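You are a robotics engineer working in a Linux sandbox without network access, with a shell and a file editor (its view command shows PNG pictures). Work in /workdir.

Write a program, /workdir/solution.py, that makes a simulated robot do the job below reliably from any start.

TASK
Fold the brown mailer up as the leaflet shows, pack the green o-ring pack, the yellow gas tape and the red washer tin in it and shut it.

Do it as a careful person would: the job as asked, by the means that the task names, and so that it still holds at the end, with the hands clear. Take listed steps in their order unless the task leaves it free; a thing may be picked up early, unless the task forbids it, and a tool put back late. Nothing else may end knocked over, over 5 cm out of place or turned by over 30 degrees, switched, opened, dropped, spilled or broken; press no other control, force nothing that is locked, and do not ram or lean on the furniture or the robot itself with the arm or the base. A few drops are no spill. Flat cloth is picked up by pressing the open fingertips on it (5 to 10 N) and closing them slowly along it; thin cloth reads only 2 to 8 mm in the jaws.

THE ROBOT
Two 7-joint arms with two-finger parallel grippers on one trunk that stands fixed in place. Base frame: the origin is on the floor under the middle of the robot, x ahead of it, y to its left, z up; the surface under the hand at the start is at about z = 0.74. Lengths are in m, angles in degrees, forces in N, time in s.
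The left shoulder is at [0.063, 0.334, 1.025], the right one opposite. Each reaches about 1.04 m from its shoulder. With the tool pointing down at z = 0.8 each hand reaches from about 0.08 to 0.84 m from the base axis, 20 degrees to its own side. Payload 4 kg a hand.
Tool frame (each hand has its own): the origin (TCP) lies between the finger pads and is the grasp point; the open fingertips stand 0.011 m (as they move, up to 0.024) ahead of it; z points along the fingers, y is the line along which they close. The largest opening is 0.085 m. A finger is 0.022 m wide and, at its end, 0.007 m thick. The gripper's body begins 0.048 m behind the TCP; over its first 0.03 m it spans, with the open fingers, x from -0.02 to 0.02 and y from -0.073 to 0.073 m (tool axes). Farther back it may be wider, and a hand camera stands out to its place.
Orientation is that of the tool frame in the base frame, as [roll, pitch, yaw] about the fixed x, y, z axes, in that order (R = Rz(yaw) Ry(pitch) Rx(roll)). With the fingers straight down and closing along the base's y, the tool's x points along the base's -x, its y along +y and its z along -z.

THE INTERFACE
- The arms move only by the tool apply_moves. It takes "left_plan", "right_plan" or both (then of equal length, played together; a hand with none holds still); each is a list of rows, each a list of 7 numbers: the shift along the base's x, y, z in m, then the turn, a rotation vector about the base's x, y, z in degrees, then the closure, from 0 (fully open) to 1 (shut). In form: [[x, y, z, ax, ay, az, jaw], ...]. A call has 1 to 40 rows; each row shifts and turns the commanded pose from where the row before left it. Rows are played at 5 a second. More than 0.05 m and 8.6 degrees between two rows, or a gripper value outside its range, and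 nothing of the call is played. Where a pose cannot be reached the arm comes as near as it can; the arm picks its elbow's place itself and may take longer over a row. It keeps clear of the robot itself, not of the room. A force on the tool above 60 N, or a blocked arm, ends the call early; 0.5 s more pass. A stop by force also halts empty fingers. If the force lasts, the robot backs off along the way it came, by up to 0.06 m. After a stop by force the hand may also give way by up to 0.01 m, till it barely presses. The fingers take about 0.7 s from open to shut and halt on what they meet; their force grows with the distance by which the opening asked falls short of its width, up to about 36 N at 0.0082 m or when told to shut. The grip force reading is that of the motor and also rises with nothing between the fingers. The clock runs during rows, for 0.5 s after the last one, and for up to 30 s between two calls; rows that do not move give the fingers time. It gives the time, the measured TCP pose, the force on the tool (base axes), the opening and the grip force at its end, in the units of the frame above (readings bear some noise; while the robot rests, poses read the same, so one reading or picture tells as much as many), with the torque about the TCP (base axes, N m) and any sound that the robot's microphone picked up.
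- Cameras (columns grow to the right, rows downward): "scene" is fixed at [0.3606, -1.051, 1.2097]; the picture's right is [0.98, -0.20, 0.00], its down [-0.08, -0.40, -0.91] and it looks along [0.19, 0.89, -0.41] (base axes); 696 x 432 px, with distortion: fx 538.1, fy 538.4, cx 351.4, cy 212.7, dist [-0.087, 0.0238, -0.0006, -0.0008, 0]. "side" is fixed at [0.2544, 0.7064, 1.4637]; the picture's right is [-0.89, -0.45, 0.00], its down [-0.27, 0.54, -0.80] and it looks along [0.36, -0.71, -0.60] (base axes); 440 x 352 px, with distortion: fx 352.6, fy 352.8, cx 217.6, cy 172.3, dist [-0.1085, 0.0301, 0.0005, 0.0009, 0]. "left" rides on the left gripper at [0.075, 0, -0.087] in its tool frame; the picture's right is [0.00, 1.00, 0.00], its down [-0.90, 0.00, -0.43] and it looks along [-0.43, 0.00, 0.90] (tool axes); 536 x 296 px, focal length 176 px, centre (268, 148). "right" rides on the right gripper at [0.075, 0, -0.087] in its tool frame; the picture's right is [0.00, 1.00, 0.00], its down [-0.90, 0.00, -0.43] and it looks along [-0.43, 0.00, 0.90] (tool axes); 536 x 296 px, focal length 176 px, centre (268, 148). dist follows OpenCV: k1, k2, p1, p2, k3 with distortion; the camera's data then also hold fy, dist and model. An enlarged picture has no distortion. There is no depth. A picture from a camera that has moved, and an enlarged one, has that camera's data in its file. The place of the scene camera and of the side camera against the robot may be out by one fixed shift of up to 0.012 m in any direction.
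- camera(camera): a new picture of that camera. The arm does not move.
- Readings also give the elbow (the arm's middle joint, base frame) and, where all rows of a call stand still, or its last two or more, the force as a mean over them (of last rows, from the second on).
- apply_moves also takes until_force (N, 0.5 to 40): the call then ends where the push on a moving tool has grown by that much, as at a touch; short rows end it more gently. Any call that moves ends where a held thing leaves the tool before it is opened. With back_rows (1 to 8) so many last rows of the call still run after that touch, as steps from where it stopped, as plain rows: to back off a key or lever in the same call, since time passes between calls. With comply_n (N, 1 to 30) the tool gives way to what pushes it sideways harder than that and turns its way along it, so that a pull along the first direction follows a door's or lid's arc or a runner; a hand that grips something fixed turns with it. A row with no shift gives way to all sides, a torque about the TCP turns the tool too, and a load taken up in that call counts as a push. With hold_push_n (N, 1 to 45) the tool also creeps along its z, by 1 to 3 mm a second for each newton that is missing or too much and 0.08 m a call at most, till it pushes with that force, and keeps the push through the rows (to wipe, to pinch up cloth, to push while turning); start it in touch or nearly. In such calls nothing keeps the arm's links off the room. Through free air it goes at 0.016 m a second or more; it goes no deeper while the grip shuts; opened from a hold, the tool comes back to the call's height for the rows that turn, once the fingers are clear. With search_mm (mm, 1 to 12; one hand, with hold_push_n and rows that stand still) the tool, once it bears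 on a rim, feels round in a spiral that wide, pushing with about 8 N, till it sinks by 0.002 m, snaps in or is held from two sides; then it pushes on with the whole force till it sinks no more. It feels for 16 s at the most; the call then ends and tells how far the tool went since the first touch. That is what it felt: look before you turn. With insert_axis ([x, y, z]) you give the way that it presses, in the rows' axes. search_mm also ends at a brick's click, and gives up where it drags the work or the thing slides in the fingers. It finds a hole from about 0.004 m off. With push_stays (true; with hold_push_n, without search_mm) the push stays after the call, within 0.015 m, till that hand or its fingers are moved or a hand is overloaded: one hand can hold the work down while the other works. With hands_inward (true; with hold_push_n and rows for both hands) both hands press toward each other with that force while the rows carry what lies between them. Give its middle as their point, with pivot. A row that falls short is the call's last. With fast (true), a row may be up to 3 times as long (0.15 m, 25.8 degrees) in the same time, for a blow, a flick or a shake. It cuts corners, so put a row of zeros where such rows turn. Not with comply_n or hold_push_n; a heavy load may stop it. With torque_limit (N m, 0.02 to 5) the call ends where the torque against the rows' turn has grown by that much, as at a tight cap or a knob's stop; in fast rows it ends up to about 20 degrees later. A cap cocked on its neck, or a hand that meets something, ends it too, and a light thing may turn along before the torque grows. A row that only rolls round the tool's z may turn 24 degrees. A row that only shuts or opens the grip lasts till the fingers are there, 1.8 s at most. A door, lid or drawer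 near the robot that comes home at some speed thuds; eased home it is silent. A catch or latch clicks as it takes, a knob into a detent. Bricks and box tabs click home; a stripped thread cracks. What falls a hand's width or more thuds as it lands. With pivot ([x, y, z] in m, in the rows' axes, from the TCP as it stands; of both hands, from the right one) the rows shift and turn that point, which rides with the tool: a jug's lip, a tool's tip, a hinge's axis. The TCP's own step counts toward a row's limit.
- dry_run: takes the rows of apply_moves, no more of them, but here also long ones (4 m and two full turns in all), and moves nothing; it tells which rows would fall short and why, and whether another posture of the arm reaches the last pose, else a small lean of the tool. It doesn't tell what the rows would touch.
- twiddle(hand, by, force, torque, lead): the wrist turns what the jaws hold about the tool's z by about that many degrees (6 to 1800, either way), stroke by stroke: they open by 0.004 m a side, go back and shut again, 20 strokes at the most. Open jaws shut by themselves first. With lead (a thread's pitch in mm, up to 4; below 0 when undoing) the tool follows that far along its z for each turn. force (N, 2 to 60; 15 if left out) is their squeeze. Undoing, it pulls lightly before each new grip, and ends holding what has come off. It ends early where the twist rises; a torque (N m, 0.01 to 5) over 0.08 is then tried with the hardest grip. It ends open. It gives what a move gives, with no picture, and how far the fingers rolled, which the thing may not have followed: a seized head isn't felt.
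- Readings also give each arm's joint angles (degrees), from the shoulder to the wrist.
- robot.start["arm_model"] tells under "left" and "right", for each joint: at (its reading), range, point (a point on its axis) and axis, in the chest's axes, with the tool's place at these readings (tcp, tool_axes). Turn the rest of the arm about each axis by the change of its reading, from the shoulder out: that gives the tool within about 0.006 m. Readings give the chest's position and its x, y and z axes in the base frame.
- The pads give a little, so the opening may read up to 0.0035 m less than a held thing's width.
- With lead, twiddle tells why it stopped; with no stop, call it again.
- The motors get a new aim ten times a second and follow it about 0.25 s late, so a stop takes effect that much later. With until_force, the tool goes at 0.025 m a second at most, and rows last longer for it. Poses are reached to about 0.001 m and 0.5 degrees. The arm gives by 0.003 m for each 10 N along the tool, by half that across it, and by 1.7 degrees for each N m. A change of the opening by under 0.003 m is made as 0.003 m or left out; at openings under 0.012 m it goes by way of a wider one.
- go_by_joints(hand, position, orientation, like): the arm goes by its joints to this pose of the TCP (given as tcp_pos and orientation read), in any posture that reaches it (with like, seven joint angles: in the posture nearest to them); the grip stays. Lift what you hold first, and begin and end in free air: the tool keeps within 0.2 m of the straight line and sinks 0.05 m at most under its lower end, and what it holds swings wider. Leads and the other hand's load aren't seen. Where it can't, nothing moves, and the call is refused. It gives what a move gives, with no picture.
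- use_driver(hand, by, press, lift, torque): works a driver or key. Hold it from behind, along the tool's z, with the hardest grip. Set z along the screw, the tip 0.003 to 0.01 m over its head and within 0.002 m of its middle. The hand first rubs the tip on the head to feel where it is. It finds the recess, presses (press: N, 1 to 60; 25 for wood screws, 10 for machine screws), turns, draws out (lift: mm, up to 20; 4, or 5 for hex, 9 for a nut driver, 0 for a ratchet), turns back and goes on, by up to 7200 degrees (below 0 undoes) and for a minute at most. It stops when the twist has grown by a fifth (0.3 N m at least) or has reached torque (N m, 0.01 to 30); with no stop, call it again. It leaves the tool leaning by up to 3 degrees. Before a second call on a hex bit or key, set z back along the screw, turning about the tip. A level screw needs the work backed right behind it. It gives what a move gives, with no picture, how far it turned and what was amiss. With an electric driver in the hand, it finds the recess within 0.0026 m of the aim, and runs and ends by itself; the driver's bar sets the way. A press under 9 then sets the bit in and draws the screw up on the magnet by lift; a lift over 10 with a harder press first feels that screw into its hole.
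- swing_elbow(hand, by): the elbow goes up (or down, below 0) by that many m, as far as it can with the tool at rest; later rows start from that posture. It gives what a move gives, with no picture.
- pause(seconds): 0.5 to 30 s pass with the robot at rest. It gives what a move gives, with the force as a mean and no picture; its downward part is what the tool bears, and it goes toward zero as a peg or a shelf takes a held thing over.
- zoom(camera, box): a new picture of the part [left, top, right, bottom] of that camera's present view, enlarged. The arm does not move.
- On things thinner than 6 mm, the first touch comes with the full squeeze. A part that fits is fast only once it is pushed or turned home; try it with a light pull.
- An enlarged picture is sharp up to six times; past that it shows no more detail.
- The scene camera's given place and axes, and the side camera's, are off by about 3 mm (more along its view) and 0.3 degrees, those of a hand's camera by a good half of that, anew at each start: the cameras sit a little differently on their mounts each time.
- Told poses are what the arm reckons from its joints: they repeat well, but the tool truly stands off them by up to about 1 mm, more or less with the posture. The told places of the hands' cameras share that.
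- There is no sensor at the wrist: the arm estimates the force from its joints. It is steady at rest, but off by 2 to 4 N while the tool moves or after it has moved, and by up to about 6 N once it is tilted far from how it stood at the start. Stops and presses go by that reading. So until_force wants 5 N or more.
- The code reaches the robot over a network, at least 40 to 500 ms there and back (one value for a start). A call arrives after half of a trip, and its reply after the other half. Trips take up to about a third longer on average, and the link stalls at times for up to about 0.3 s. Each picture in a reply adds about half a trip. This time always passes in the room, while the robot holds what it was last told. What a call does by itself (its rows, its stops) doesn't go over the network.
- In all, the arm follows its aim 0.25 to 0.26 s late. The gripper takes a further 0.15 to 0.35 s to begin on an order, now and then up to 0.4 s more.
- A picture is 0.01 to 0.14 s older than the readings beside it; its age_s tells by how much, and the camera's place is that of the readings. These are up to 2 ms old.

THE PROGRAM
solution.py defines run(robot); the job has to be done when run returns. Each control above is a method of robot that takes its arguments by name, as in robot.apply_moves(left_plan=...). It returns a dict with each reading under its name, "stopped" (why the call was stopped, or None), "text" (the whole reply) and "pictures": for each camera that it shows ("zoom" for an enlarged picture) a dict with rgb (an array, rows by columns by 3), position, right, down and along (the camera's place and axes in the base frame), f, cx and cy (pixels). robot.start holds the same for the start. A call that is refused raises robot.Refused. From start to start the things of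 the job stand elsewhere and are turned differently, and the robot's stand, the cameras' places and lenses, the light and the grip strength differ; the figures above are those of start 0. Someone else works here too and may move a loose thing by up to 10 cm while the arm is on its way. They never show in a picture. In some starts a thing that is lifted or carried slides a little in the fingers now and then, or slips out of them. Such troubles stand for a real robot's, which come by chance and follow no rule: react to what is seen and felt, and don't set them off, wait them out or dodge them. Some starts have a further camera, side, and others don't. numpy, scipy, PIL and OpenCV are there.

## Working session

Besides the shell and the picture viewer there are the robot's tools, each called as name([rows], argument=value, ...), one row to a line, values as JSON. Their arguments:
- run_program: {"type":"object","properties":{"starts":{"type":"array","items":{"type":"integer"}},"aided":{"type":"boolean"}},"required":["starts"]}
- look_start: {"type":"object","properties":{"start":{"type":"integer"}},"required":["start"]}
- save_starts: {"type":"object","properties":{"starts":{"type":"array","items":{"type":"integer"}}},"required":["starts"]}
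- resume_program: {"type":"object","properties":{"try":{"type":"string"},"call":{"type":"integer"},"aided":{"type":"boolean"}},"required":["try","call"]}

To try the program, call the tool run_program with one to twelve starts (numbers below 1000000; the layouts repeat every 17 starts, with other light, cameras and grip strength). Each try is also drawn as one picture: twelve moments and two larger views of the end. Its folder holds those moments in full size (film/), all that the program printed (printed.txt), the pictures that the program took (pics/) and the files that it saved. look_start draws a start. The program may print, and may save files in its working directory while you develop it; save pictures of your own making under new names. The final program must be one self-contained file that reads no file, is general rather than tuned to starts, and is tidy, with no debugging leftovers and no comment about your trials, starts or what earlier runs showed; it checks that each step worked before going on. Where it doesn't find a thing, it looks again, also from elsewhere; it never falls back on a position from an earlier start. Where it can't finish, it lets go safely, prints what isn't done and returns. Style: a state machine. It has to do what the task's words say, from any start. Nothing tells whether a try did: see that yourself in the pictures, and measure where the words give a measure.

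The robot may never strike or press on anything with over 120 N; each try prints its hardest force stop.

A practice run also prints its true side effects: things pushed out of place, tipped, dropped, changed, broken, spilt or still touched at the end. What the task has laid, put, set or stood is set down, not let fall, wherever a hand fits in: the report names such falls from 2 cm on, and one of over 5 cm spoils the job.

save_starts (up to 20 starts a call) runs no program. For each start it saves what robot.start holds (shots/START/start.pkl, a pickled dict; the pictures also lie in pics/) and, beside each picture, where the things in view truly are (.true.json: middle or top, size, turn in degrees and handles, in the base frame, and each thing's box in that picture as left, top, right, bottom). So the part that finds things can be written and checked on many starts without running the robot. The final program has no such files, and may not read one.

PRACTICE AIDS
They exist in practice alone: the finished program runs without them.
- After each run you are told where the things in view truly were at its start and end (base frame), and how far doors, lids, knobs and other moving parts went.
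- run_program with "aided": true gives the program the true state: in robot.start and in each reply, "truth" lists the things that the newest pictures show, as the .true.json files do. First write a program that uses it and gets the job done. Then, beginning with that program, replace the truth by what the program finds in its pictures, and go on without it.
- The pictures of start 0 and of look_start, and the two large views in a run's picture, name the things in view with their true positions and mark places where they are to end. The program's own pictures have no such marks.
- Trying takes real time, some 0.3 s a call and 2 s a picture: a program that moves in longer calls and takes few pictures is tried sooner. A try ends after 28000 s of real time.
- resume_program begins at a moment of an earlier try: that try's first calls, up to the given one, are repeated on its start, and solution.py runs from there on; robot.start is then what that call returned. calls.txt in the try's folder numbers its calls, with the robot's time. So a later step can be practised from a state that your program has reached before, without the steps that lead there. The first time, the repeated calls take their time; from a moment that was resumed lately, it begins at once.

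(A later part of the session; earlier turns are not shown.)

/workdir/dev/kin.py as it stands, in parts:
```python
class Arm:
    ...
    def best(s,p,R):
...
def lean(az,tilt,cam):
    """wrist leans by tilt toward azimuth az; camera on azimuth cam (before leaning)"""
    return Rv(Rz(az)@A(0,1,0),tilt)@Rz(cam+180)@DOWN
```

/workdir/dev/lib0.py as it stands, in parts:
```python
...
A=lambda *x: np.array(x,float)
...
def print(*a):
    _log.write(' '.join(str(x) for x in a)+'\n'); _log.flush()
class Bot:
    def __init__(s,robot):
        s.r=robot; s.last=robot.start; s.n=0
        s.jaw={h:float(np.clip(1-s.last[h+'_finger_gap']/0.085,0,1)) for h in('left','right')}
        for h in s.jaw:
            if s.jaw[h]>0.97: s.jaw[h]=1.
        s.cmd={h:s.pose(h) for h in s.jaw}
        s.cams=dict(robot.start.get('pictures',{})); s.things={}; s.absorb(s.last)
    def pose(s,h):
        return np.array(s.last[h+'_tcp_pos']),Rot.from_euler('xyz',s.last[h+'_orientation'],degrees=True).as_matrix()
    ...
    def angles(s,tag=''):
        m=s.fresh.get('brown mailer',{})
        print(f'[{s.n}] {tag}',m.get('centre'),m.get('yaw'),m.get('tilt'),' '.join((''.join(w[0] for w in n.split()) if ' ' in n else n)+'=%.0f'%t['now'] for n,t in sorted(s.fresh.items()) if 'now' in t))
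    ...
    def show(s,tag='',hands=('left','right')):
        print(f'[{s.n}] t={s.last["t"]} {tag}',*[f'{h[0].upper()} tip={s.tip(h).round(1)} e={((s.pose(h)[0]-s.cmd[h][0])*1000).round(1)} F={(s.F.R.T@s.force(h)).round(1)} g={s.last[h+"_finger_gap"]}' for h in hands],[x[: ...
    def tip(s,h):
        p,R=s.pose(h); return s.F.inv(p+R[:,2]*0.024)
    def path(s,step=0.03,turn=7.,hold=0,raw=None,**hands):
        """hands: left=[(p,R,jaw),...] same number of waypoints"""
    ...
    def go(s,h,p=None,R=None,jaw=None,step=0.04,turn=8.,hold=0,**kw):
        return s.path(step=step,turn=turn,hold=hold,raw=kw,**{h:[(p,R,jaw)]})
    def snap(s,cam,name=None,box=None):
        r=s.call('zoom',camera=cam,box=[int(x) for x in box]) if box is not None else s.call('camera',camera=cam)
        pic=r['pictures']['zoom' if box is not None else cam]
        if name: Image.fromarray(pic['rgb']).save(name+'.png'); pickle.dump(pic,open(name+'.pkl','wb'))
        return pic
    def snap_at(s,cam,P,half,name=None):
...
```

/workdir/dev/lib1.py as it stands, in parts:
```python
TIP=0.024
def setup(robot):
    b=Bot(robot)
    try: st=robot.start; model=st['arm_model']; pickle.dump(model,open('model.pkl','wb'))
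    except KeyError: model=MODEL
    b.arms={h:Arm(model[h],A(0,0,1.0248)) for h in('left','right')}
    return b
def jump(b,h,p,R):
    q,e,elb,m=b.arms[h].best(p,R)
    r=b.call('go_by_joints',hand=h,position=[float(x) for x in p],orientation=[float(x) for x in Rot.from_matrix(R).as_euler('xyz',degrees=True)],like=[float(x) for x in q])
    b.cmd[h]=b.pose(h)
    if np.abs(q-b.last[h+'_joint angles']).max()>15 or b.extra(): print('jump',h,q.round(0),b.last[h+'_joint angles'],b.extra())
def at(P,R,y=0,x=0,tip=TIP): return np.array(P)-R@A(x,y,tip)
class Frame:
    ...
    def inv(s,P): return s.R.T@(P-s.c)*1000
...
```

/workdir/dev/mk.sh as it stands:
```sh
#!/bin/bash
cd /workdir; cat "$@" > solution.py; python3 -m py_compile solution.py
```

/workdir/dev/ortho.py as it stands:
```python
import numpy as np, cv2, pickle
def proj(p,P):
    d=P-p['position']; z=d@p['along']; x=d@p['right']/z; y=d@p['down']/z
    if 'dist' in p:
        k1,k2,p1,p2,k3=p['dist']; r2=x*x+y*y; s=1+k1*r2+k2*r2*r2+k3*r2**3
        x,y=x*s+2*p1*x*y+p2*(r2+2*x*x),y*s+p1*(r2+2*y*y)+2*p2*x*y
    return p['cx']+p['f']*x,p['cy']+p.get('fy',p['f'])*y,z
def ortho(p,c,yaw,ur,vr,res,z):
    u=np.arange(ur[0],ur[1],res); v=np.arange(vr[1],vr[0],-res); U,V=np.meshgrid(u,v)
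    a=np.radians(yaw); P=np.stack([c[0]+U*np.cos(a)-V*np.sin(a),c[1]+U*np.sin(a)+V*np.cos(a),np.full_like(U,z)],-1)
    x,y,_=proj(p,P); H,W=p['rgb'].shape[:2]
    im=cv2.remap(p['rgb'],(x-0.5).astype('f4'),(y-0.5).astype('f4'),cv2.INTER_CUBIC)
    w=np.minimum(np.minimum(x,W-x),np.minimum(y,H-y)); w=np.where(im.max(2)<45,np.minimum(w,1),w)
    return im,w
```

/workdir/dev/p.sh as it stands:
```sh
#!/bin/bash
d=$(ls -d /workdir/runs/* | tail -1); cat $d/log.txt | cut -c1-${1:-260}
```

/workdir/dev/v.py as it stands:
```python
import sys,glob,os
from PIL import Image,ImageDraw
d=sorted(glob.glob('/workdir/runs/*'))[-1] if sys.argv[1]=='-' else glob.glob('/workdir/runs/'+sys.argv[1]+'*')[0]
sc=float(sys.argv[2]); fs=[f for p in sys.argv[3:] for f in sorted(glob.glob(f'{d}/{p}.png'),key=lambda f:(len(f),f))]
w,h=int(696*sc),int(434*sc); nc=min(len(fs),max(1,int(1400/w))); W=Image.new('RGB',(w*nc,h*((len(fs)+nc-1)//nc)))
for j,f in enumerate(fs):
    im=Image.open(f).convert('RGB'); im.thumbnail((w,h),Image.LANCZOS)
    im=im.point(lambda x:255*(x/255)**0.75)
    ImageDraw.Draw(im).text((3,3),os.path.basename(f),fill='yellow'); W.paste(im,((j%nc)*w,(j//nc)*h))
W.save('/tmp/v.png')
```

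View /tmp/v.png

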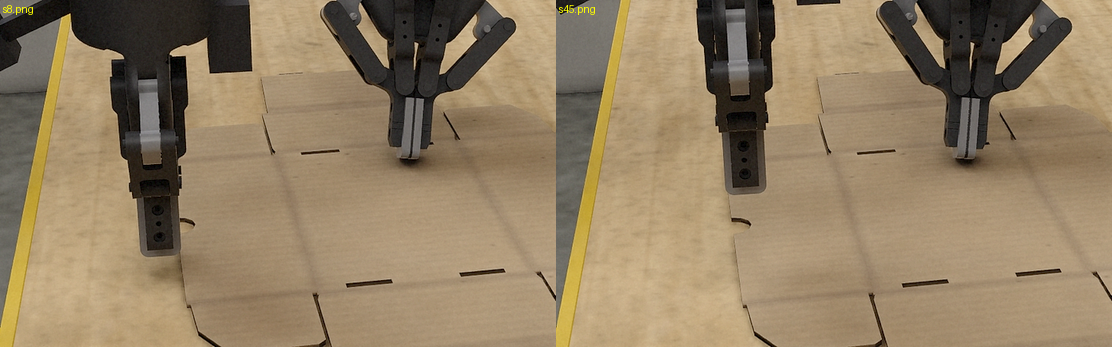

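```bash
cd /workdir; cat > dev/e2.py <<'E'
def run(robot):
    b=setup(robot); F=b.F=Frame((0.564,-0.061),-88.8)
    RL=lean(0,0,0); RR=lean(-90,0,180)
    b.path(left=[(None,None,0.)],right=[(None,None,1.)])
    jump(b,'left',at(F(-20,35,100),RL),RL)
    jump(b,'right',at(F(30,-150,100),RR),RR)
    b.go('left',at(F(-20,35,6),RL,tip=.011)); b.show()
    b.go('left',hold=8,hold_push_n=25,push_stays=True); b.show(); b.angles()
    b.go('right',at(F(30,-145,8),RR))
    b.go('right',at(F(30,-145,0.3),RR),hold=2); b.show()
    b.go('right',at(F(30,-130,0.3),RR),step=0.001,until_force=5); b.show(); b.angles()
    v0=b.tip('right')[1]; L=-59-(v0+11)-1.0; print('L',L)
    def P(a,L=L,dz=1.5): return at(F(30,-59-L*np.cos(np.radians(a))-11,2+L*np.sin(np.radians(a))-dz),RR)
    b.go('right',P(0),hold=2); b.show()
    for a in (4,8,15,25,35,45):
        b.go('right',P(a),step=0.003,hold=2); b.show(a); b.angles()
        if a in(8,45): b.snap_at('scene',F(0,-60,40),0.16,f's{a}')
E
dev/mk.sh dev/lib0.py dev/kin.py dev/lib1.py dev/e2.py
```

```text
(no output)
```

run_program(starts=[1], aided=true)

```text
start 1: the program ran to its end; ended at 36 s after 17 calls; force stops 0; side effects: mailer is still touched; picture: runs/007_start1/film.png
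truly, at the start (base frame, m): brown mailer middle [0.564, -0.061, 0.741], turned -89.0 degrees; green o-ring pack middle [0.703, -0.289, 0.748], turned 65.0 degrees; brown mailer inside top [0.568, -0.061, 0.743], turned -89.0 degrees; yellow gas tape middle [0.573, -0.407, 0.748], turned -91.0 degrees; red washer tin middle [0.624, 0.303, 0.748], turned 99.0 degrees; brown mailer left front ear middle [0.469, 0.058, 0.741], turned to -0.0 degrees (shut 90.0, open 0.0); brown mailer left outer wall middle [0.561, 0.072, 0.741], turned to -0.0 degrees (shut 90.0, open 0.0); brown mailer left wall top middle [0.56, 0.11, 0.741], turned to 0.0 degrees (shut 90.0, open 0.0); brown mailer left inner wall middle [0.559, 0.147, 0.741], turned to 0.0 degrees (shut 90.0, open 0.0); brown mailer front wall middle [0.47, -0.063, 0.741], turned to 0.0 degrees (shut 90.0, open 0.0); brown mailer right inner wall middle [0.568, -0.269, 0.741], turned to 0.0 degrees (shut 90.0, open 0.0); brown mailer right front ear middle [0.474, -0.184, 0.741], turned to -0.0 degrees (shut 90.0, open 0.0); brown mailer right wall top middle [0.568, -0.232, 0.741], turned to 0.0 degrees (shut 90.0, open 0.0); brown mailer right outer wall middle [0.567, -0.194, 0.741], turned to -0.0 degrees (shut 90.0, open 0.0); brown mailer left back ear middle [0.653, 0.062, 0.741], turned to 0.0 degrees (shut 90.0, open 0.0); brown mailer back wall middle [0.657, -0.059, 0.741], turned to -0.0 degrees (shut 90.0, open 0.0)
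truly, at the end (base frame, m): brown mailer middle [0.566, -0.062, 0.741], turned -88.0 degrees; green o-ring pack middle [0.703, -0.289, 0.748], turned 65.0 degrees; brown mailer inside top [0.57, -0.062, 0.743], turned -88.0 degrees; yellow gas tape middle [0.573, -0.407, 0.748], turned -91.0 degrees; red washer tin middle [0.624, 0.303, 0.748], turned 99.0 degrees; brown mailer back wall middle [0.66, -0.06, 0.741], turned to 0.0 degrees (shut 90.0, open 0.0); brown mailer front wall middle [0.473, -0.065, 0.742], turned to 1.1 degrees (shut 90.0, open 0.0); brown mailer left back ear middle [0.655, 0.062, 0.742], turned to 0.0 degrees (shut 90.0, open 0.0); brown mailer left outer wall middle [0.563, 0.071, 0.742], turned to 0.0 degrees (shut 90.0, open 0.0); brown mailer right front ear middle [0.477, -0.186, 0.742], turned to 0.0 degrees (shut 90.0, open 0.0); brown mailer lid middle [0.752, -0.057, 0.741], turned to -0.0 degrees (shut 90.0, open 0.0); brown mailer right back ear middle [0.662, -0.181, 0.742], turned to 0.0 degrees (shut 90.0, open 0.0); brown mailer left wall top middle [0.562, 0.109, 0.742], turned to -0.0 degrees (shut 90.0, open 0.0); brown mailer right outer wall middle [0.57, -0.195, 0.742], turned to 0.0 degrees (shut 90.0, open 0.0); brown mailer left front ear middle [0.471, 0.057, 0.742], turned to 0.0 degrees (shut 90.0, open 0.0); brown mailer left lid wing middle [0.749, 0.055, 0.742], turned to 0.0 degrees (shut 90.0, open 0.0)
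truly, parts that move: brown mailer left front ear turns from 90 (shut) to 0 (open) degrees: -0 at the start, -0 to -0 on the way, 0 at the end; brown mailer left outer wall turns from 90 (shut) to 0 (open) degrees: -0 at the start, -0 to -0 on the way, 0 at the end; brown mailer left wall top turns from 90 (shut) to 0 (open) degrees: 0 at the start, 0 to 0 on the way, -0 at the end; brown mailer left inner wall turns from 90 (shut) to 0 (open) degrees: 0 at the start, 0 to 0 on the way, 0 at the end; brown mailer front wall turns from 90 (shut) to 0 (open) degrees: 0 at the start, 0 to 1.1 on the way, 1.1 at the end; brown mailer right inner wall turns from 90 (shut) to 0 (open) degrees: 0 at the start, 0 to 0 on the way, 0 at the end; brown mailer right front ear turns from 90 (shut) to 0 (open) degrees: -0 at the start, -0 to -0 on the way, 0 at the end; brown mailer right wall top turns from 90 (shut) to 0 (open) degrees: 0 at the start, 0 to 0 on the way, 0 at the end
```

```bash
cd /workdir; dev/p.sh; python3 dev/v.py - 0.8 's*'
```

```text
[4] t=16.7  L tip=[-19.9  35.5  -6.8] e=[ 0.5 -0.   0.2] F=[-0.4  1.7  0.6] g=0.0853 R tip=[  30.5 -149.9  100.2] e=[0.2 0.  0.1] F=[ 0.6 -2.6  0.4] g=0.0 
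[5] t=19.1  L tip=[-19.5  36.1 -10.9] e=[0. 0. 0.] F=[-4.6 -4.3 19.6] g=0.0856 R tip=[  30.5 -150.3  100.4] e=[-0.3  0.   0.3] F=[ 0.5 -2.5  0.4] g=0.0 
[5]  [0.564, -0.061, 0.741] -89.0 0 bw=0 fw=0 lbe=0 lfe=0 llw=0 low=0 lwt=-0 lid=-0 rbe=0 rfe=0 row=0
[7] t=21.6  L tip=[-19.4  36.1 -10.9] e=[ 0.  -0.1  0. ] F=[-5.5 -5.9 24.5] g=0.0856 R tip=[  29.3 -145.2    0.4] e=[-0.2  0.6  0.1] F=[-0.3 -1.2 -0.4] g=0.0 
[8] t=24.7  L tip=[-18.2  37.9 -11. ] e=[ 1.7 -1.4 -0.1] F=[-3.8 -3.2 23.9] g=0.086 R tip=[  29.7 -136.8    0.4] e=[0. 0. 0.] F=[ 0.8 -1.3  0.5] g=0.0 
[8]  [0.566, -0.062, 0.741] -88.0 0 bw=0 fw=0 lbe=0 lfe=0 llw=0 low=0 lwt=0 lid=-0 rbe=0 rfe=0 row=0
L 65.81945238260403
[9] t=25.9  L tip=[-18.4  37.9 -11. ] e=[ 1.7 -1.1 -0.1] F=[-3.5 -3.1 24.2] g=0.086 R tip=[  30.  -136.6    0.6] e=[-0.8 -0.1  0.1] F=[ 0.7 -3.2  0.4] g=0.0 
[10] t=27.3 4 L tip=[-18.4  38.  -11. ] e=[ 1.8 -1.1 -0.1] F=[-3.5 -3.1 24.2] g=0.086 R tip=[  29.6 -135.3    5.9] e=[0.3 0.3 0.8] F=[ 1.7 -2.8 -1. ] g=0.0 
[10]  [0.566, -0.062, 0.741] -88.0 0 bw=0 fw=1 lbe=0 lfe=0 llw=0 low=0 lwt=-0 lid=-0 rbe=0 rfe=0 row=0
[11] t=28.7 8 L tip=[-18.4  38.  -11. ] e=[ 1.8 -1.1 -0.1] F=[-3.5 -3.1 24.2] g=0.086 R tip=[  30.  -135.5    9.9] e=[-0.4  0.   0.2] F=[ 1.5 -1.1 -0.1] g=0.0 
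[11]  [0.566, -0.062, 0.741] -88.0 0 bw=0 fw=1 lbe=0 lfe=0 llw=0 low=0 lwt=-0 lid=-0 rbe=0 rfe=0 row=0
[13] t=30.7 15 L tip=[-18.4  38.  -11. ] e=[ 1.8 -1.1 -0.1] F=[-3.5 -3.1 24.1] g=0.086 R tip=[  29.7 -134.6   18.1] e=[-1.1  0.3  0.6] F=[ 0.8 -0.9  1.1] g=0.0 
[13]  [0.566, -0.062, 0.741] -88.0 0 bw=0 fw=1 lbe=0 lfe=0 llw=0 low=0 lwt=-0 lid=-0 rbe=0 rfe=0 row=0
[14] t=32.5 25 L tip=[-18.4  38.  -11. ] e=[ 1.8 -1.1 -0.1] F=[-3.5 -3.1 24.1] g=0.086 R tip=[  29.8 -130.2   28. ] e=[-0.6  0.2 -0.3] F=[ 1.4 -1.2 -0. ] g=0.0 
[14]  [0.566, -0.062, 0.741] -88.0 0 bw=0 fw=1 lbe=0 lfe=0 llw=0 low=0 lwt=-0 lid=-0 rbe=0 rfe=0 row=0
[15] t=34.4 35 L tip=[-18.4  38.  -11. ] e=[ 1.8 -1.1 -0.1] F=[-3.5 -3.  24.1] g=0.086 R tip=[  30.4 -124.8   38.4] e=[-0.9 -0.4  0.1] F=[ 0.6 -1.7  0.2] g=0.0 
[15]  [0.566, -0.062, 0.741] -88.0 0 bw=0 fw=1 lbe=0 lfe=0 llw=0 low=0 lwt=-0 lid=-0 rbe=0 rfe=0 row=0
[16] t=36.2 45 L tip=[-18.4  38.  -11. ] e=[ 1.8 -1.1 -0.1] F=[-3.4 -3.  24.1] g=0.086 R tip=[  30.  -117.5   47.8] e=[-1.  -0.1  0.8] F=[-0.5 -1.3  0. ] g=0.0 
[16]  [0.566, -0.062, 0.741] -88.0 0 bw=0 fw=1 lbe=0 lfe=0 llw=0 low=0 lwt=-0 lid=-0 rbe=0 rfe=0 row=0
```

View /tmp/v.png

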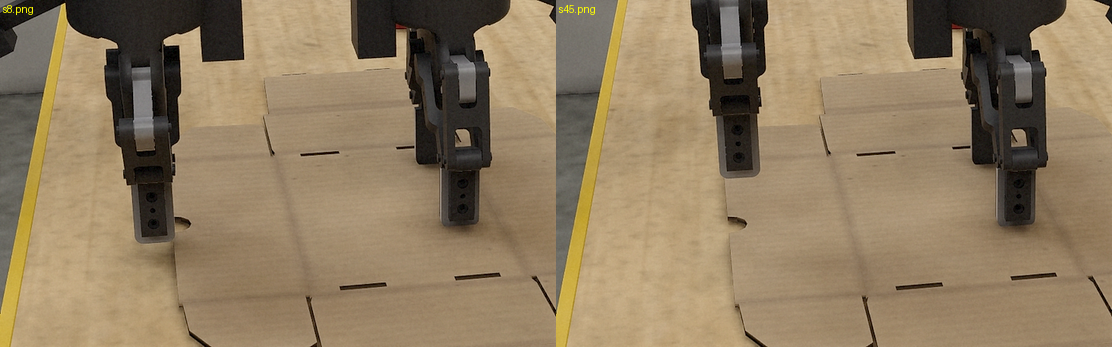

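```bash
cd /workdir; cat > dev/e2.py <<'E'
def run(robot):
    b=setup(robot); F=b.F=Frame((0.564,-0.061),-88.8)
    RR=lean(-90,0,180)
    v0=b.tip('right')[1]
    for d in (2,4,6):
        b.go('right',at(F(30,v0+d,0.3),RR),step=0.002,hold=2); b.show(d)
    L=66; v1=v0+6
    def P(a,dz=1.7): return at(F(30,v1+L*(1-np.cos(np.radians(a))),2+L*np.sin(np.radians(a))-dz),RR)
    for a in (2,4,8,15,25,35,45):
        b.go('right',P(a),step=0.003,hold=2); b.show(a); b.angles()
        if a in(8,45): b.snap_at('scene',F(0,-60,40),0.16,f's{a}')
E
dev/mk.sh dev/lib0.py dev/kin.py dev/lib1.py dev/e2.py
```

```text
(no output)
```

resume_program(try="007_start1", call=8, aided=true)

```text
start 1: the program ran to its end; ended at 40 s after 13 calls; force stops 0; side effects: mailer is still touched; picture: runs/008_start1/film.png
truly, at the start (base frame, m): brown mailer middle [0.564, -0.061, 0.741], turned -89.0 degrees; green o-ring pack middle [0.703, -0.289, 0.748], turned 65.0 degrees; brown mailer inside top [0.568, -0.061, 0.743], turned -89.0 degrees; yellow gas tape middle [0.573, -0.407, 0.748], turned -91.0 degrees; red washer tin middle [0.624, 0.303, 0.748], turned 99.0 degrees; brown mailer left front ear middle [0.469, 0.058, 0.741], turned to -0.0 degrees (shut 90.0, open 0.0); brown mailer left outer wall middle [0.561, 0.072, 0.741], turned to -0.0 degrees (shut 90.0, open 0.0); brown mailer left wall top middle [0.56, 0.11, 0.741], turned to 0.0 degrees (shut 90.0, open 0.0); brown mailer left inner wall middle [0.559, 0.147, 0.741], turned to 0.0 degrees (shut 90.0, open 0.0); brown mailer front wall middle [0.47, -0.063, 0.741], turned to 0.0 degrees (shut 90.0, open 0.0); brown mailer right inner wall middle [0.568, -0.269, 0.741], turned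 to 0.0 degrees (shut 90.0, open 0.0); brown mailer right front ear middle [0.474, -0.184, 0.741], turned to -0.0 degrees (shut 90.0, open 0.0); brown mailer right wall top middle [0.568, -0.232, 0.741], turned to 0.0 degrees (shut 90.0, open 0.0); brown mailer right outer wall middle [0.567, -0.194, 0.741], turned to -0.0 degrees (shut 90.0, open 0.0); brown mailer left back ear middle [0.653, 0.062, 0.741], turned to 0.0 degrees (shut 90.0, open 0.0); brown mailer back wall middle [0.657, -0.059, 0.741], turned to -0.0 degrees (shut 90.0, open 0.0)
truly, at the end (base frame, m): brown mailer middle [0.568, -0.063, 0.741], turned -88.0 degrees; green o-ring pack middle [0.703, -0.289, 0.748], turned 65.0 degrees; brown mailer inside top [0.572, -0.062, 0.743], turned -88.0 degrees; yellow gas tape middle [0.573, -0.407, 0.748], turned -91.0 degrees; red washer tin middle [0.624, 0.303, 0.748], turned 99.0 degrees; brown mailer back wall middle [0.661, -0.06, 0.742], turned to 0.0 degrees (shut 90.0, open 0.0); brown mailer front wall middle [0.474, -0.066, 0.742], turned to 0.8 degrees (shut 90.0, open 0.0); brown mailer left back ear middle [0.656, 0.062, 0.742], turned to 0.0 degrees (shut 90.0, open 0.0); brown mailer right front ear middle [0.479, -0.187, 0.742], turned to 0.0 degrees (shut 90.0, open 0.0); brown mailer left outer wall middle [0.563, 0.07, 0.742], turned to 0.0 degrees (shut 90.0, open 0.0); brown mailer lid middle [0.753, -0.057, 0.742], turned to -0.0 degrees (shut 90.0, open 0.0); brown mailer right back ear middle [0.664, -0.181, 0.742], turned to 0.0 degrees (shut 90.0, open 0.0); brown mailer left wall top middle [0.562, 0.108, 0.742], turned to -0.0 degrees (shut 90.0, open 0.0); brown mailer right outer wall middle [0.572, -0.196, 0.742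], turned to 0.0 degrees (shut 90.0, open 0.0); brown mailer left front ear middle [0.472, 0.056, 0.742], turned to 0.0 degrees (shut 90.0, open 0.0); brown mailer left lid wing middle [0.749, 0.056, 0.742], turned to 0.0 degrees (shut 90.0, open 0.0)
truly, parts that move: brown mailer left front ear turns from 90 (shut) to 0 (open) degrees: -0 at the start, -0 to -0 on the way, 0 at the end; brown mailer left outer wall turns from 90 (shut) to 0 (open) degrees: -0 at the start, -0 to -0 on the way, 0 at the end; brown mailer left wall top turns from 90 (shut) to 0 (open) degrees: 0 at the start, 0 to 0 on the way, -0 at the end; brown mailer left inner wall turns from 90 (shut) to 0 (open) degrees: 0 at the start, 0 to 0 on the way, 0 at the end; brown mailer front wall turns from 90 (shut) to 0 (open) degrees: 0 at the start, 0 to 2.2 on the way, 0.8 at the end; brown mailer right inner wall turns from 90 (shut) to 0 (open) degrees: 0 at the start, 0 to 0 on the way, 0 at the end; brown mailer right front ear turns from 90 (shut) to 0 (open) degrees: -0 at the start, -0 to -0 on the way, 0 at the end; brown mailer right wall top turns from 90 (shut) to 0 (open) degrees: 0 at the start, 0 to 0 on the way, 0 at the end
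```

```bash
cd /workdir; dev/p.sh; python3 dev/v.py - 0.8 's*'
```

```text
[1] t=25.9 2 L tip=[-18.3  38.2 -11. ] e=[0.  0.3 0. ] F=[-3.5 -3.1 24.2] g=0.086 R tip=[  30.3 -136.4    0.4] e=[-1.6 -0.3  0.1] F=[ 1.3 -4.5  0.2] g=0.0 
[2] t=27.1 4 L tip=[-18.3  38.3 -11. ] e=[0.1 0.3 0. ] F=[-3.5 -3.  24. ] g=0.086 R tip=[  30.3 -136.3    0.4] e=[-3.5 -0.3  0.1] F=[ 1.5 -6.1  0.7] g=0.0 
[3] t=28.3 6 L tip=[-18.2  38.6 -11.2] e=[ 0.4  0.2 -0.2] F=[-3.6 -2.  23.9] g=0.086 R tip=[  30.3 -135.8    0.2] e=[-4.9 -0.4 -0.1] F=[ 0.8 -8.3  1. ] g=0.0 
[4] t=29.5 2 L tip=[-18.2  39.  -11.2] e=[ 0.8  0.2 -0.2] F=[-3.7 -1.2 24.5] g=0.086 R tip=[  30.5 -135.2    1.3] e=[-4.4 -0.6 -1.3] F=[ 0.5 -7.5 -0.4] g=0.0 
[4]  [0.567, -0.063, 0.741] -88.0 0 bw=0 fw=0 lbe=0 lfe=0 llw=0 low=0 lwt=-0 lid=-0 rbe=0 rfe=0 row=0
[5] t=30.7 4 L tip=[-18.2  39.  -11.2] e=[ 0.8  0.2 -0.2] F=[-3.8 -1.2 24.5] g=0.086 R tip=[  30.6 -135.     3.1] e=[-4.3 -0.7 -1.8] F=[ 1.1 -6.  -0.2] g=0.0 
[5]  [0.567, -0.063, 0.741] -88.0 0 bw=0 fw=2 lbe=0 lfe=0 llw=0 low=0 lwt=-0 lid=-0 rbe=0 rfe=0 row=0
[6] t=32.1 8 L tip=[-18.2  39.  -11.2] e=[ 0.8  0.2 -0.2] F=[-3.8 -1.3 24.6] g=0.086 R tip=[  30.2 -131.2    9.6] e=[-1.2 -0.2  0.1] F=[ 1.  -1.  -0.1] g=0.0 
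[6]  [0.568, -0.063, 0.741] -88.0 0 bw=0 fw=1 lbe=0 lfe=0 llw=0 low=0 lwt=-0 lid=-0 rbe=0 rfe=0 row=0
[9] t=34.3 15 L tip=[-18.2  39.  -11.2] e=[ 0.8  0.2 -0.2] F=[-3.8 -1.3 24.6] g=0.086 R tip=[  29.6 -129.3   16.5] e=[-0.9  0.4 -0.9] F=[ 0.1 -1.   0.4] g=0.0 
[9]  [0.568, -0.063, 0.741] -88.0 0 bw=0 fw=1 lbe=0 lfe=0 llw=0 low=0 lwt=-0 lid=-0 rbe=0 rfe=0 row=0
[10] t=36.1 25 L tip=[-18.2  39.1 -11.2] e=[ 0.9  0.2 -0.2] F=[-3.8 -1.2 24.6] g=0.086 R tip=[  30.1 -125.6   28.1] e=[-1.1 -0.1 -0.1] F=[ 0.5 -1.5  0. ] g=0.0 
[10]  [0.568, -0.063, 0.741] -88.0 0 bw=0 fw=1 lbe=0 lfe=0 llw=0 low=0 lwt=-0 lid=-0 rbe=0 rfe=0 row=0
[11] t=37.9 35 L tip=[-18.2  39.1 -11.2] e=[ 0.9  0.2 -0.2] F=[-3.8 -1.2 24.6] g=0.086 R tip=[  29.7 -119.8   38.2] e=[-1.1  0.3  0. ] F=[ 1.5 -1.9 -1. ] g=0.0 
[11]  [0.568, -0.063, 0.741] -88.0 0 bw=0 fw=1 lbe=0 lfe=0 llw=0 low=0 lwt=-0 lid=-0 rbe=0 rfe=0 row=0
[12] t=39.7 45 L tip=[-18.2  39.1 -11.2] e=[ 0.9  0.2 -0.2] F=[-3.8 -1.2 24.6] g=0.086 R tip=[  30.  -112.4   46.7] e=[-1.1  0.  -0.3] F=[ 0.7 -1.   0.6] g=0.0 
[12]  [0.568, -0.063, 0.741] -88.0 0 bw=0 fw=1 lbe=0 lfe=0 llw=0 low=0 lwt=-0 lid=-0 rbe=0 rfe=0 row=0
```

View /tmp/v.png

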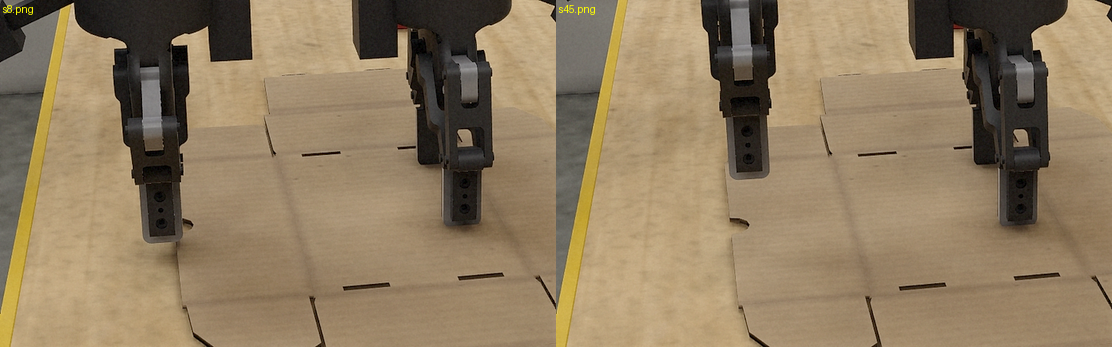

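```bash
cd /workdir; cat > dev/e2.py <<'E'
def run(robot):
    b=setup(robot); F=b.F=Frame((0.567,-0.062),-88.3)
    b.go('right',b.cmd['right'][0]+A(-0.02,0,0.05))
    def trial(name,R,jaw,y,x,tip,push=7,step=0.003,z0=-0.5):
        u=35
        G=lambda v,w: at(F(u,v,w),R,y=y,x=x,tip=tip)
        b.go('right',G(-140,40),R,jaw,hold=2)
        b.go('right',G(-140,5),R)
        b.go('right',G(-140,-8),R,step=0.002,until_force=5)
        p=b.pose('right')[0]; w0=F.inv(p+R@A(x,y,tip))[2]
        b.go('right',G(-140,w0+0.3),R)
        b.go('right',G(-127+push,w0+0.3),R,step=0.004,hold=2); b.show(name+' w0=%.1f'%w0,['right'])
        L=67
        def P(a): return G(-127+push+L*(1-np.cos(np.radians(a))),w0+0.3+L*np.sin(np.radians(a)))
        b.path(step=step,hold=2,right=[(P(a),) for a in (5,10,15,20)]); b.show(name,['right']); b.angles()
        ok=b.fresh['front wall']['now']>8
        if ok:
            b.snap_at('scene',F(0,-60,40),0.16,f's_{name}')
            b.path(step=step,hold=2,right=[(P(a),) for a in (15,10,5,0)])
        b.go('right',G(-145,20)); b.angles('after')
        if ok:
            b.go('right',at(F(u,-115,30),lean(0,0,180)),lean(0,0,180),1.); b.go('right',at(F(u,-115,1),lean(0,0,180))); b.go('right',at(F(u,-115,30),lean(0,0,180))); b.angles('flat')
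    trial('side_fast',lean(0,0,180),1.,0,-0.011,TIP,step=0.02)
    R=lean(0,0,-90); s=np.sign(R[0,1])
    trial('back',R,1.,s*0.007,0,TIP)
    trial('back_fast',R,1.,s*0.007,0,TIP,step=0.02)
    trial('back_in',lean(0,4,-90),1.,s*0.007,0,TIP)
    trial('back_out',lean(180,5,-90),1.,s*0.007,0,TIP)
    trial('pad_out',lean(180,4,-90),0.,-s*0.0425,0,0.011)
E
dev/mk.sh dev/lib0.py dev/kin.py dev/lib1.py dev/e2.py
```

```text
(no output)
```

resume_program(try="007_start1", call=8, aided=true)

```text
start 1: the program ran to its end; ended at 91 s after 43 calls; force stops 0; side effects: mailer is still touched; picture: runs/009_start1/film.png
truly, at the start (base frame, m): brown mailer middle [0.564, -0.061, 0.741], turned -89.0 degrees; green o-ring pack middle [0.703, -0.289, 0.748], turned 65.0 degrees; brown mailer inside top [0.568, -0.061, 0.743], turned -89.0 degrees; yellow gas tape middle [0.573, -0.407, 0.748], turned -91.0 degrees; red washer tin middle [0.624, 0.303, 0.748], turned 99.0 degrees; brown mailer left front ear middle [0.469, 0.058, 0.741], turned to -0.0 degrees (shut 90.0, open 0.0); brown mailer left outer wall middle [0.561, 0.072, 0.741], turned to -0.0 degrees (shut 90.0, open 0.0); brown mailer left wall top middle [0.56, 0.11, 0.741], turned to 0.0 degrees (shut 90.0, open 0.0); brown mailer left inner wall middle [0.559, 0.147, 0.741], turned to 0.0 degrees (shut 90.0, open 0.0); brown mailer front wall middle [0.47, -0.063, 0.741], turned to 0.0 degrees (shut 90.0, open 0.0); brown mailer right inner wall middle [0.568, -0.269, 0.741], turned to 0.0 degrees (shut 90.0, open 0.0); brown mailer right front ear middle [0.474, -0.184, 0.741], turned to -0.0 degrees (shut 90.0, open 0.0); brown mailer right wall top middle [0.568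, -0.232, 0.741], turned to 0.0 degrees (shut 90.0, open 0.0); brown mailer right outer wall middle [0.567, -0.194, 0.741], turned to -0.0 degrees (shut 90.0, open 0.0); brown mailer left back ear middle [0.653, 0.062, 0.741], turned to 0.0 degrees (shut 90.0, open 0.0); brown mailer back wall middle [0.657, -0.059, 0.741], turned to -0.0 degrees (shut 90.0, open 0.0)
truly, at the end (base frame, m): brown mailer middle [0.571, -0.064, 0.741], turned -87.0 degrees; green o-ring pack middle [0.703, -0.289, 0.748], turned 65.0 degrees; brown mailer inside top [0.575, -0.063, 0.743], turned -87.0 degrees; yellow gas tape middle [0.573, -0.407, 0.748], turned -91.0 degrees; red washer tin middle [0.624, 0.303, 0.748], turned 99.0 degrees; brown mailer front wall middle [0.478, -0.068, 0.741], turned to -0.0 degrees (shut 90.0, open 0.0); brown mailer back wall middle [0.664, -0.059, 0.741], turned to 0.0 degrees (shut 90.0, open 0.0); brown mailer right front ear middle [0.484, -0.189, 0.742], turned to 0.0 degrees (shut 90.0, open 0.0); brown mailer left back ear middle [0.657, 0.062, 0.742], turned to 0.0 degrees (shut 90.0, open 0.0); brown mailer left outer wall middle [0.565, 0.069, 0.742], turned to 0.0 degrees (shut 90.0, open 0.0); brown mailer right outer wall middle [0.577, -0.196, 0.741], turned to -0.0 degrees (shut 90.0, open 0.0); brown mailer lid middle [0.756, -0.055, 0.742], turned to -0.0 degrees (shut 90.0, open 0.0); brown mailer right back ear middle [0.668, -0.181, 0.742], turned to 0.0 degrees (shut 90.0, open 0.0); brown mailer left wall top middle [0.563, 0.107, 0.742], turned to -0.0 degrees (shut 90.0, open 0.0); brown mailer left front ear middle [0.473, 0.053, 0.742], turned to 0.0 degrees (shut 90.0, open 0.0); brown mailer left lid wing middle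 [0.751, 0.057, 0.742], turned to 0.0 degrees (shut 90.0, open 0.0)
truly, parts that move: brown mailer left front ear turns from 90 (shut) to 0 (open) degrees: -0 at the start, -0 to -0 on the way, 0 at the end; brown mailer left outer wall turns from 90 (shut) to 0 (open) degrees: -0 at the start, -0 to -0 on the way, 0 at the end; brown mailer left wall top turns from 90 (shut) to 0 (open) degrees: 0 at the start, 0 to 0 on the way, -0 at the end; brown mailer left inner wall turns from 90 (shut) to 0 (open) degrees: 0 at the start, 0 to 0 on the way, 0 at the end; brown mailer front wall turns from 90 (shut) to 0 (open) degrees: 0 at the start, 0 to 0.1 on the way, -0 at the end; brown mailer right inner wall turns from 90 (shut) to 0 (open) degrees: 0 at the start, 0 to 0 on the way, 0 at the end; brown mailer right front ear turns from 90 (shut) to 0 (open) degrees: -0 at the start, -0 to -0 on the way, 0 at the end; brown mailer right wall top turns from 90 (shut) to 0 (open) degrees: 0 at the start, 0 to 0 on the way, 0 at the end
```

```bash
cd /workdir; dev/p.sh 130
```

```text
[6] t=33.1 side_fast w0=-0.1 R tip=[  35.2 -136.4   -0.1] e=[-5.  -0.7 -0.3] F=[ 2.  -9.4  2.9] g=0.0 
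[7] t=34.9 side_fast R tip=[  35.1 -126.2   23. ] e=[ 0.9 -0.5 -0.1] F=[ 0.2 -0.6 -0.4] g=0.0 
[7]  [0.57, -0.063, 0.741] -88.0 0 bw=0 fw=0 lbe=0 lfe=0 llw=0 low=0 lwt=-0 lid=-0 rbe=0 rfe=0 row=0
[8] after [0.57, -0.063, 0.741] -88.0 0 bw=0 fw=0 lbe=0 lfe=0 llw=0 low=0 lwt=-0 lid=-0 rbe=0 rfe=0 row=0
[13] t=44.7 back w0=-0.2 R tip=[  34.9 -130.     0. ] e=[-2.8 -0.2 -0.1] F=[ 0.4 -8.8  3.1] g=0.0 
[14] t=47.3 back R tip=[  35.  -122.2   22.8] e=[ 0.8 -0.2 -0.2] F=[ 0.6 -1.4 -1.2] g=0.0 
[14]  [0.571, -0.063, 0.741] -87.0 0 bw=-0 fw=0 lbe=0 lfe=0 llw=0 low=0 lwt=-0 lid=0 rbe=0 rfe=0 row=0
[15] after [0.571, -0.063, 0.741] -87.0 0 bw=-0 fw=0 lbe=0 lfe=0 llw=0 low=0 lwt=-0 lid=0 rbe=0 rfe=0 row=0
[20] t=54.7 back_fast w0=-0.2 R tip=[  35.8 -129.1    0. ] e=[-2.  -1.  -0.1] F=[ 2.5 -7.1  0.6] g=0.0 
[21] t=56.5 back_fast R tip=[  35.4 -122.4   22.7] e=[ 0.6 -0.5 -0.3] F=[ 0.8 -2.3  0.3] g=0.0 
[21]  [0.571, -0.063, 0.741] -87.0 0 bw=0 fw=0 lbe=0 lfe=0 llw=0 low=0 lwt=-0 lid=-0 rbe=0 rfe=0 row=-0
[22] after [0.571, -0.063, 0.741] -87.0 0 bw=0 fw=0 lbe=0 lfe=0 llw=0 low=0 lwt=-0 lid=-0 rbe=0 rfe=0 row=-0
[27] t=63.3 STOP R tip=[  35.1 -135.8    0.1] e=[0. 0. 0.] F=[-0.5 -1.7  0.1] g=0.0 ['right hand out of reach, approached as far a
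[27] t=63.3 back_in w0=-0.2 R tip=[  35.1 -135.8    0.1] e=[0. 0. 0.] F=[-0.5 -1.7  0.1] g=0.0 ['right hand out of reach, approach
[28] t=66.3 back_in R tip=[  38.7 -128.    19.8] e=[-4.8 -3.9 -3.7] F=[ 0.8 -1.8  0.3] g=0.0 
[28]  [0.571, -0.064, 0.741] -87.0 0 bw=0 fw=0 lbe=0 lfe=0 llw=0 low=0 lwt=-0 lid=-0 rbe=0 rfe=0 row=-0
[29] after [0.571, -0.064, 0.741] -87.0 0 bw=0 fw=0 lbe=0 lfe=0 llw=0 low=0 lwt=-0 lid=-0 rbe=0 rfe=0 row=-0
[34] t=73.4 back_out w0=0.7 R tip=[  34.8 -126.8    2.1] e=[-0.  -0.2  1.7] F=[-0.5 -3.9  2.7] g=0.0 
[35] t=76.0 back_out R tip=[  35.3 -122.3   23.6] e=[ 0.4 -0.6  0.3] F=[ 0.7 -1.9  0. ] g=0.0 
[35]  [0.571, -0.064, 0.741] -87.0 0 bw=0 fw=-0 lbe=0 lfe=0 llw=0 low=0 lwt=-0 lid=-0 rbe=0 rfe=0 row=-0
[36] after [0.571, -0.064, 0.741] -87.0 0 bw=0 fw=-0 lbe=0 lfe=0 llw=0 low=0 lwt=-0 lid=-0 rbe=0 rfe=0 row=-0
[38] t=80.3 STOP R tip=[ 36. -98.  30.] e=[0. 0. 0.] F=[-1.  -2.1  0.5] g=0.0853 ['right hand out of reach, approached as far as t
[41] t=88.4 pad_out w0=0.4 R tip=[ 41.4 -89.   -9.8] e=[-12.2  -5.4  -0.5] F=[-0.9 -2.5  2.7] g=0.0853 
[42] t=90.0 STOP R tip=[ 43.3 -87.9   1.8] e=[0. 0. 0.] F=[ 0.3 -1.7 -1.2] g=0.0853 ['right hand out of reach, approached as far a
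[42] t=90.0 pad_out R tip=[ 43.3 -87.9   1.8] e=[0. 0. 0.] F=[ 0.3 -1.7 -1.2] g=0.0853 ['right hand out of reach, approached as fa
[42]  [0.571, -0.064, 0.741] -87.0 0 bw=0 fw=-0 lbe=0 lfe=0 low=0 lwt=-0 lid=-0 rbe=0 rfe=0 row=-0 rwt=0
[43] after [0.571, -0.064, 0.741] -87.0 0 bw=0 fw=-0 lbe=0 lfe=0 llw=0 low=0 lwt=-0 lid=-0 rbe=0 rfe=0 row=-0
```

```bash
cd /workdir; grep -o "\['right hand out.*" runs/009_start1/log.txt | head -3; cat > dev/e2.py <<'E'
def run(robot):
    b=setup(robot); F=b.F=Frame((0.564,-0.061),-88.8)
    b.go('right',b.cmd['right'][0]+A(-0.03,-0.1,0.12))
    p=b.pose('left')[0]
    b.go('left',p+A(-0.11,0,0),step=0.01,hold=2,hold_push_n=12,push_stays=True); b.show(); b.angles()
    b.snap_at('scene',F(0,-160,40),0.25,f's0')
    b.snap('left','s1')
    b.snap('right','s2')
E
dev/mk.sh dev/lib0.py dev/kin.py dev/lib1.py dev/e2.py
```

```text
['right hand out of reach, approached as far as the arm can: row 4 (row 4: joint 7 at its end (1 is at the shoulder); short by 0.003']
['right hand out of reach, approached as far as the arm can: row 4 (row 4: joint 7 at its end (1 is at the shoulder); short by 0.003']
['right hand out of reach, approached as far as the arm can: row 1 (row 1: joint 7 at its end (1 is at the shoulder); short by 0.035']
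```

resume_program(try="007_start1", call=5, aided=true)

```text
start 1: the program ran to its end; ended at 26 s after 6 calls; force stops 0; side effects: mailer is still touched; picture: runs/010_start1/film.png
truly, at the start (base frame, m): brown mailer middle [0.564, -0.061, 0.741], turned -89.0 degrees; green o-ring pack middle [0.703, -0.289, 0.748], turned 65.0 degrees; brown mailer inside top [0.568, -0.061, 0.743], turned -89.0 degrees; yellow gas tape middle [0.573, -0.407, 0.748], turned -91.0 degrees; red washer tin middle [0.624, 0.303, 0.748], turned 99.0 degrees; brown mailer left front ear middle [0.469, 0.058, 0.741], turned to -0.0 degrees (shut 90.0, open 0.0); brown mailer left outer wall middle [0.561, 0.072, 0.741], turned to -0.0 degrees (shut 90.0, open 0.0); brown mailer left wall top middle [0.56, 0.11, 0.741], turned to 0.0 degrees (shut 90.0, open 0.0); brown mailer left inner wall middle [0.559, 0.147, 0.741], turned to 0.0 degrees (shut 90.0, open 0.0); brown mailer front wall middle [0.47, -0.063, 0.741], turned to 0.0 degrees (shut 90.0, open 0.0); brown mailer right inner wall middle [0.568, -0.269, 0.741], turned to 0.0 degrees (shut 90.0, open 0.0); brown mailer right front ear middle [0.474, -0.184, 0.741], turned to -0.0 degrees (shut 90.0, open 0.0); brown mailer right wall top middle [0.568, -0.232, 0.741], turned to 0.0 degrees (shut 90.0, open 0.0); brown mailer right outer wall middle [0.567, -0.194, 0.741], turned to -0.0 degrees (shut 90.0, open 0.0); brown mailer left back ear middle [0.653, 0.062, 0.741], turned to 0.0 degrees (shut 90.0, open 0.0); brown mailer back wall middle [0.657, -0.059, 0.741], turned to -0.0 degrees (shut 90.0, open 0.0)
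truly, at the end (base frame, m): brown mailer middle [0.466, -0.064, 0.741], turned -87.0 degrees; green o-ring pack middle [0.703, -0.289, 0.748], turned 65.0 degrees; brown mailer inside top [0.47, -0.064, 0.743], turned -87.0 degrees; yellow gas tape middle [0.573, -0.407, 0.748], turned -91.0 degrees; red washer tin middle [0.624, 0.303, 0.748], turned 99.0 degrees; brown mailer back wall middle [0.559, -0.059, 0.742], turned to 0.0 degrees (shut 90.0, open 0.0); brown mailer left outer wall middle [0.459, 0.069, 0.742], turned to 0.0 degrees (shut 90.0, open 0.0); brown mailer left back ear middle [0.552, 0.062, 0.742], turned to 0.1 degrees (shut 90.0, open 0.0); brown mailer front wall middle [0.373, -0.069, 0.742], turned to 0.0 degrees (shut 90.0, open 0.0); brown mailer left wall top middle [0.457, 0.107, 0.742], turned to -0.0 degrees (shut 90.0, open 0.0); brown mailer right back ear middle [0.564, -0.18, 0.742], turned to 0.0 degrees (shut 90.0, open 0.0); brown mailer left front ear middle [0.368, 0.053, 0.742], turned to 0.0 degrees (shut 90.0, open 0.0); brown mailer right outer wall middle [0.472, -0.197, 0.741], turned to 0.0 degrees (shut 90.0, open 0.0); brown mailer lid middle [0.651, -0.055, 0.742], turned to -0.0 degrees (shut 90.0, open 0.0); brown mailer left lid wing middle [0.645, 0.058, 0.742], turned to 0.0 degrees (shut 90.0, open 0.0); brown mailer right front ear middle [0.38, -0.19, 0.742], turned to 0.0 degrees (shut 90.0, open 0.0)
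truly, parts that move: brown mailer left front ear turns from 90 (shut) to 0 (open) degrees: -0 at the start, -0 to -0 on the way, 0 at the end; brown mailer left outer wall turns from 90 (shut) to 0 (open) degrees: -0 at the start, -0 to -0 on the way, 0 at the end; brown mailer left wall top turns from 90 (shut) to 0 (open) degrees: 0 at the start, 0 to 0 on the way, -0 at the end; brown mailer left inner wall turns from 90 (shut) to 0 (open) degrees: 0 at the start, 0 to 0 on the way, 0 at the end; brown mailer front wall turns from 90 (shut) to 0 (open) degrees: 0 at the start, 0 to 0 on the way, 0 at the end; brown mailer right inner wall turns from 90 (shut) to 0 (open) degrees: 0 at the start, 0 to 0 on the way, 0 at the end; brown mailer right front ear turns from 90 (shut) to 0 (open) degrees: -0 at the start, -0 to -0 on the way, 0 at the end; brown mailer right wall top turns from 90 (shut) to 0 (open) degrees: 0 at the start, 0 to 0 on the way, 0 at the end
```

```bash
cd /workdir; dev/p.sh; python3 dev/v.py - 0.65 's*'; cat > /tmp/a.py <<'E'
import sys; sys.path.insert(0,'dev')
from ortho import *
W=np.zeros((3*330,6*225,3),'u1')
for i in range(17):
    s=pickle.load(open(f'shots/{i}/start.pkl','rb')); best=None
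    for c in ('scene','left','right'):
        p=s['pictures'][c]
        im,w=ortho(p,(0,0),0,(0.25,1.15),(-0.66,0.66),0.004,0.74)
        w=np.where(w>0,w+(0 if c!='scene' else 1000),0)
        if best is None: best,bw=im,w
        else: m=w>bw; best[m]=im[m]; bw=np.maximum(w,bw)
    for x in (0.3,0.4,0.5): cv2.line(best,(int((x-.25)/.004),0),(int((x-.25)/.004),330),(0,0,255))
    cv2.line(best,(0,165),(225,165),(0,0,255))
    cv2.putText(best,str(i),(2,14),0,0.5,(255,255,0))
    W[(i//6)*330:(i//6+1)*330,(i%6)*225:(i%6+1)*225]=best[:330,:225]
cv2.imwrite('/tmp/o.png',W[...,::-1])
E
python3 /tmp/a.py
```

```text
[2] t=24.8  L tip=[-21.2 -69.8 -13.4] e=[0. 0. 0.] F=[-0.5  5.4 10.7] g=0.0876 R tip=[ 129.  -181.   219.4] e=[ 1.3  0.8 -0.8] F=[-0.1 -0.2  0.8] g=0.0 
[2]  [0.466, -0.064, 0.741] -87.0 0 bw=0 fw=0 lbe=0 lfe=0 llw=0 low=0 lwt=-0 lid=-0 rbe=0 rfe=0 row=0
```

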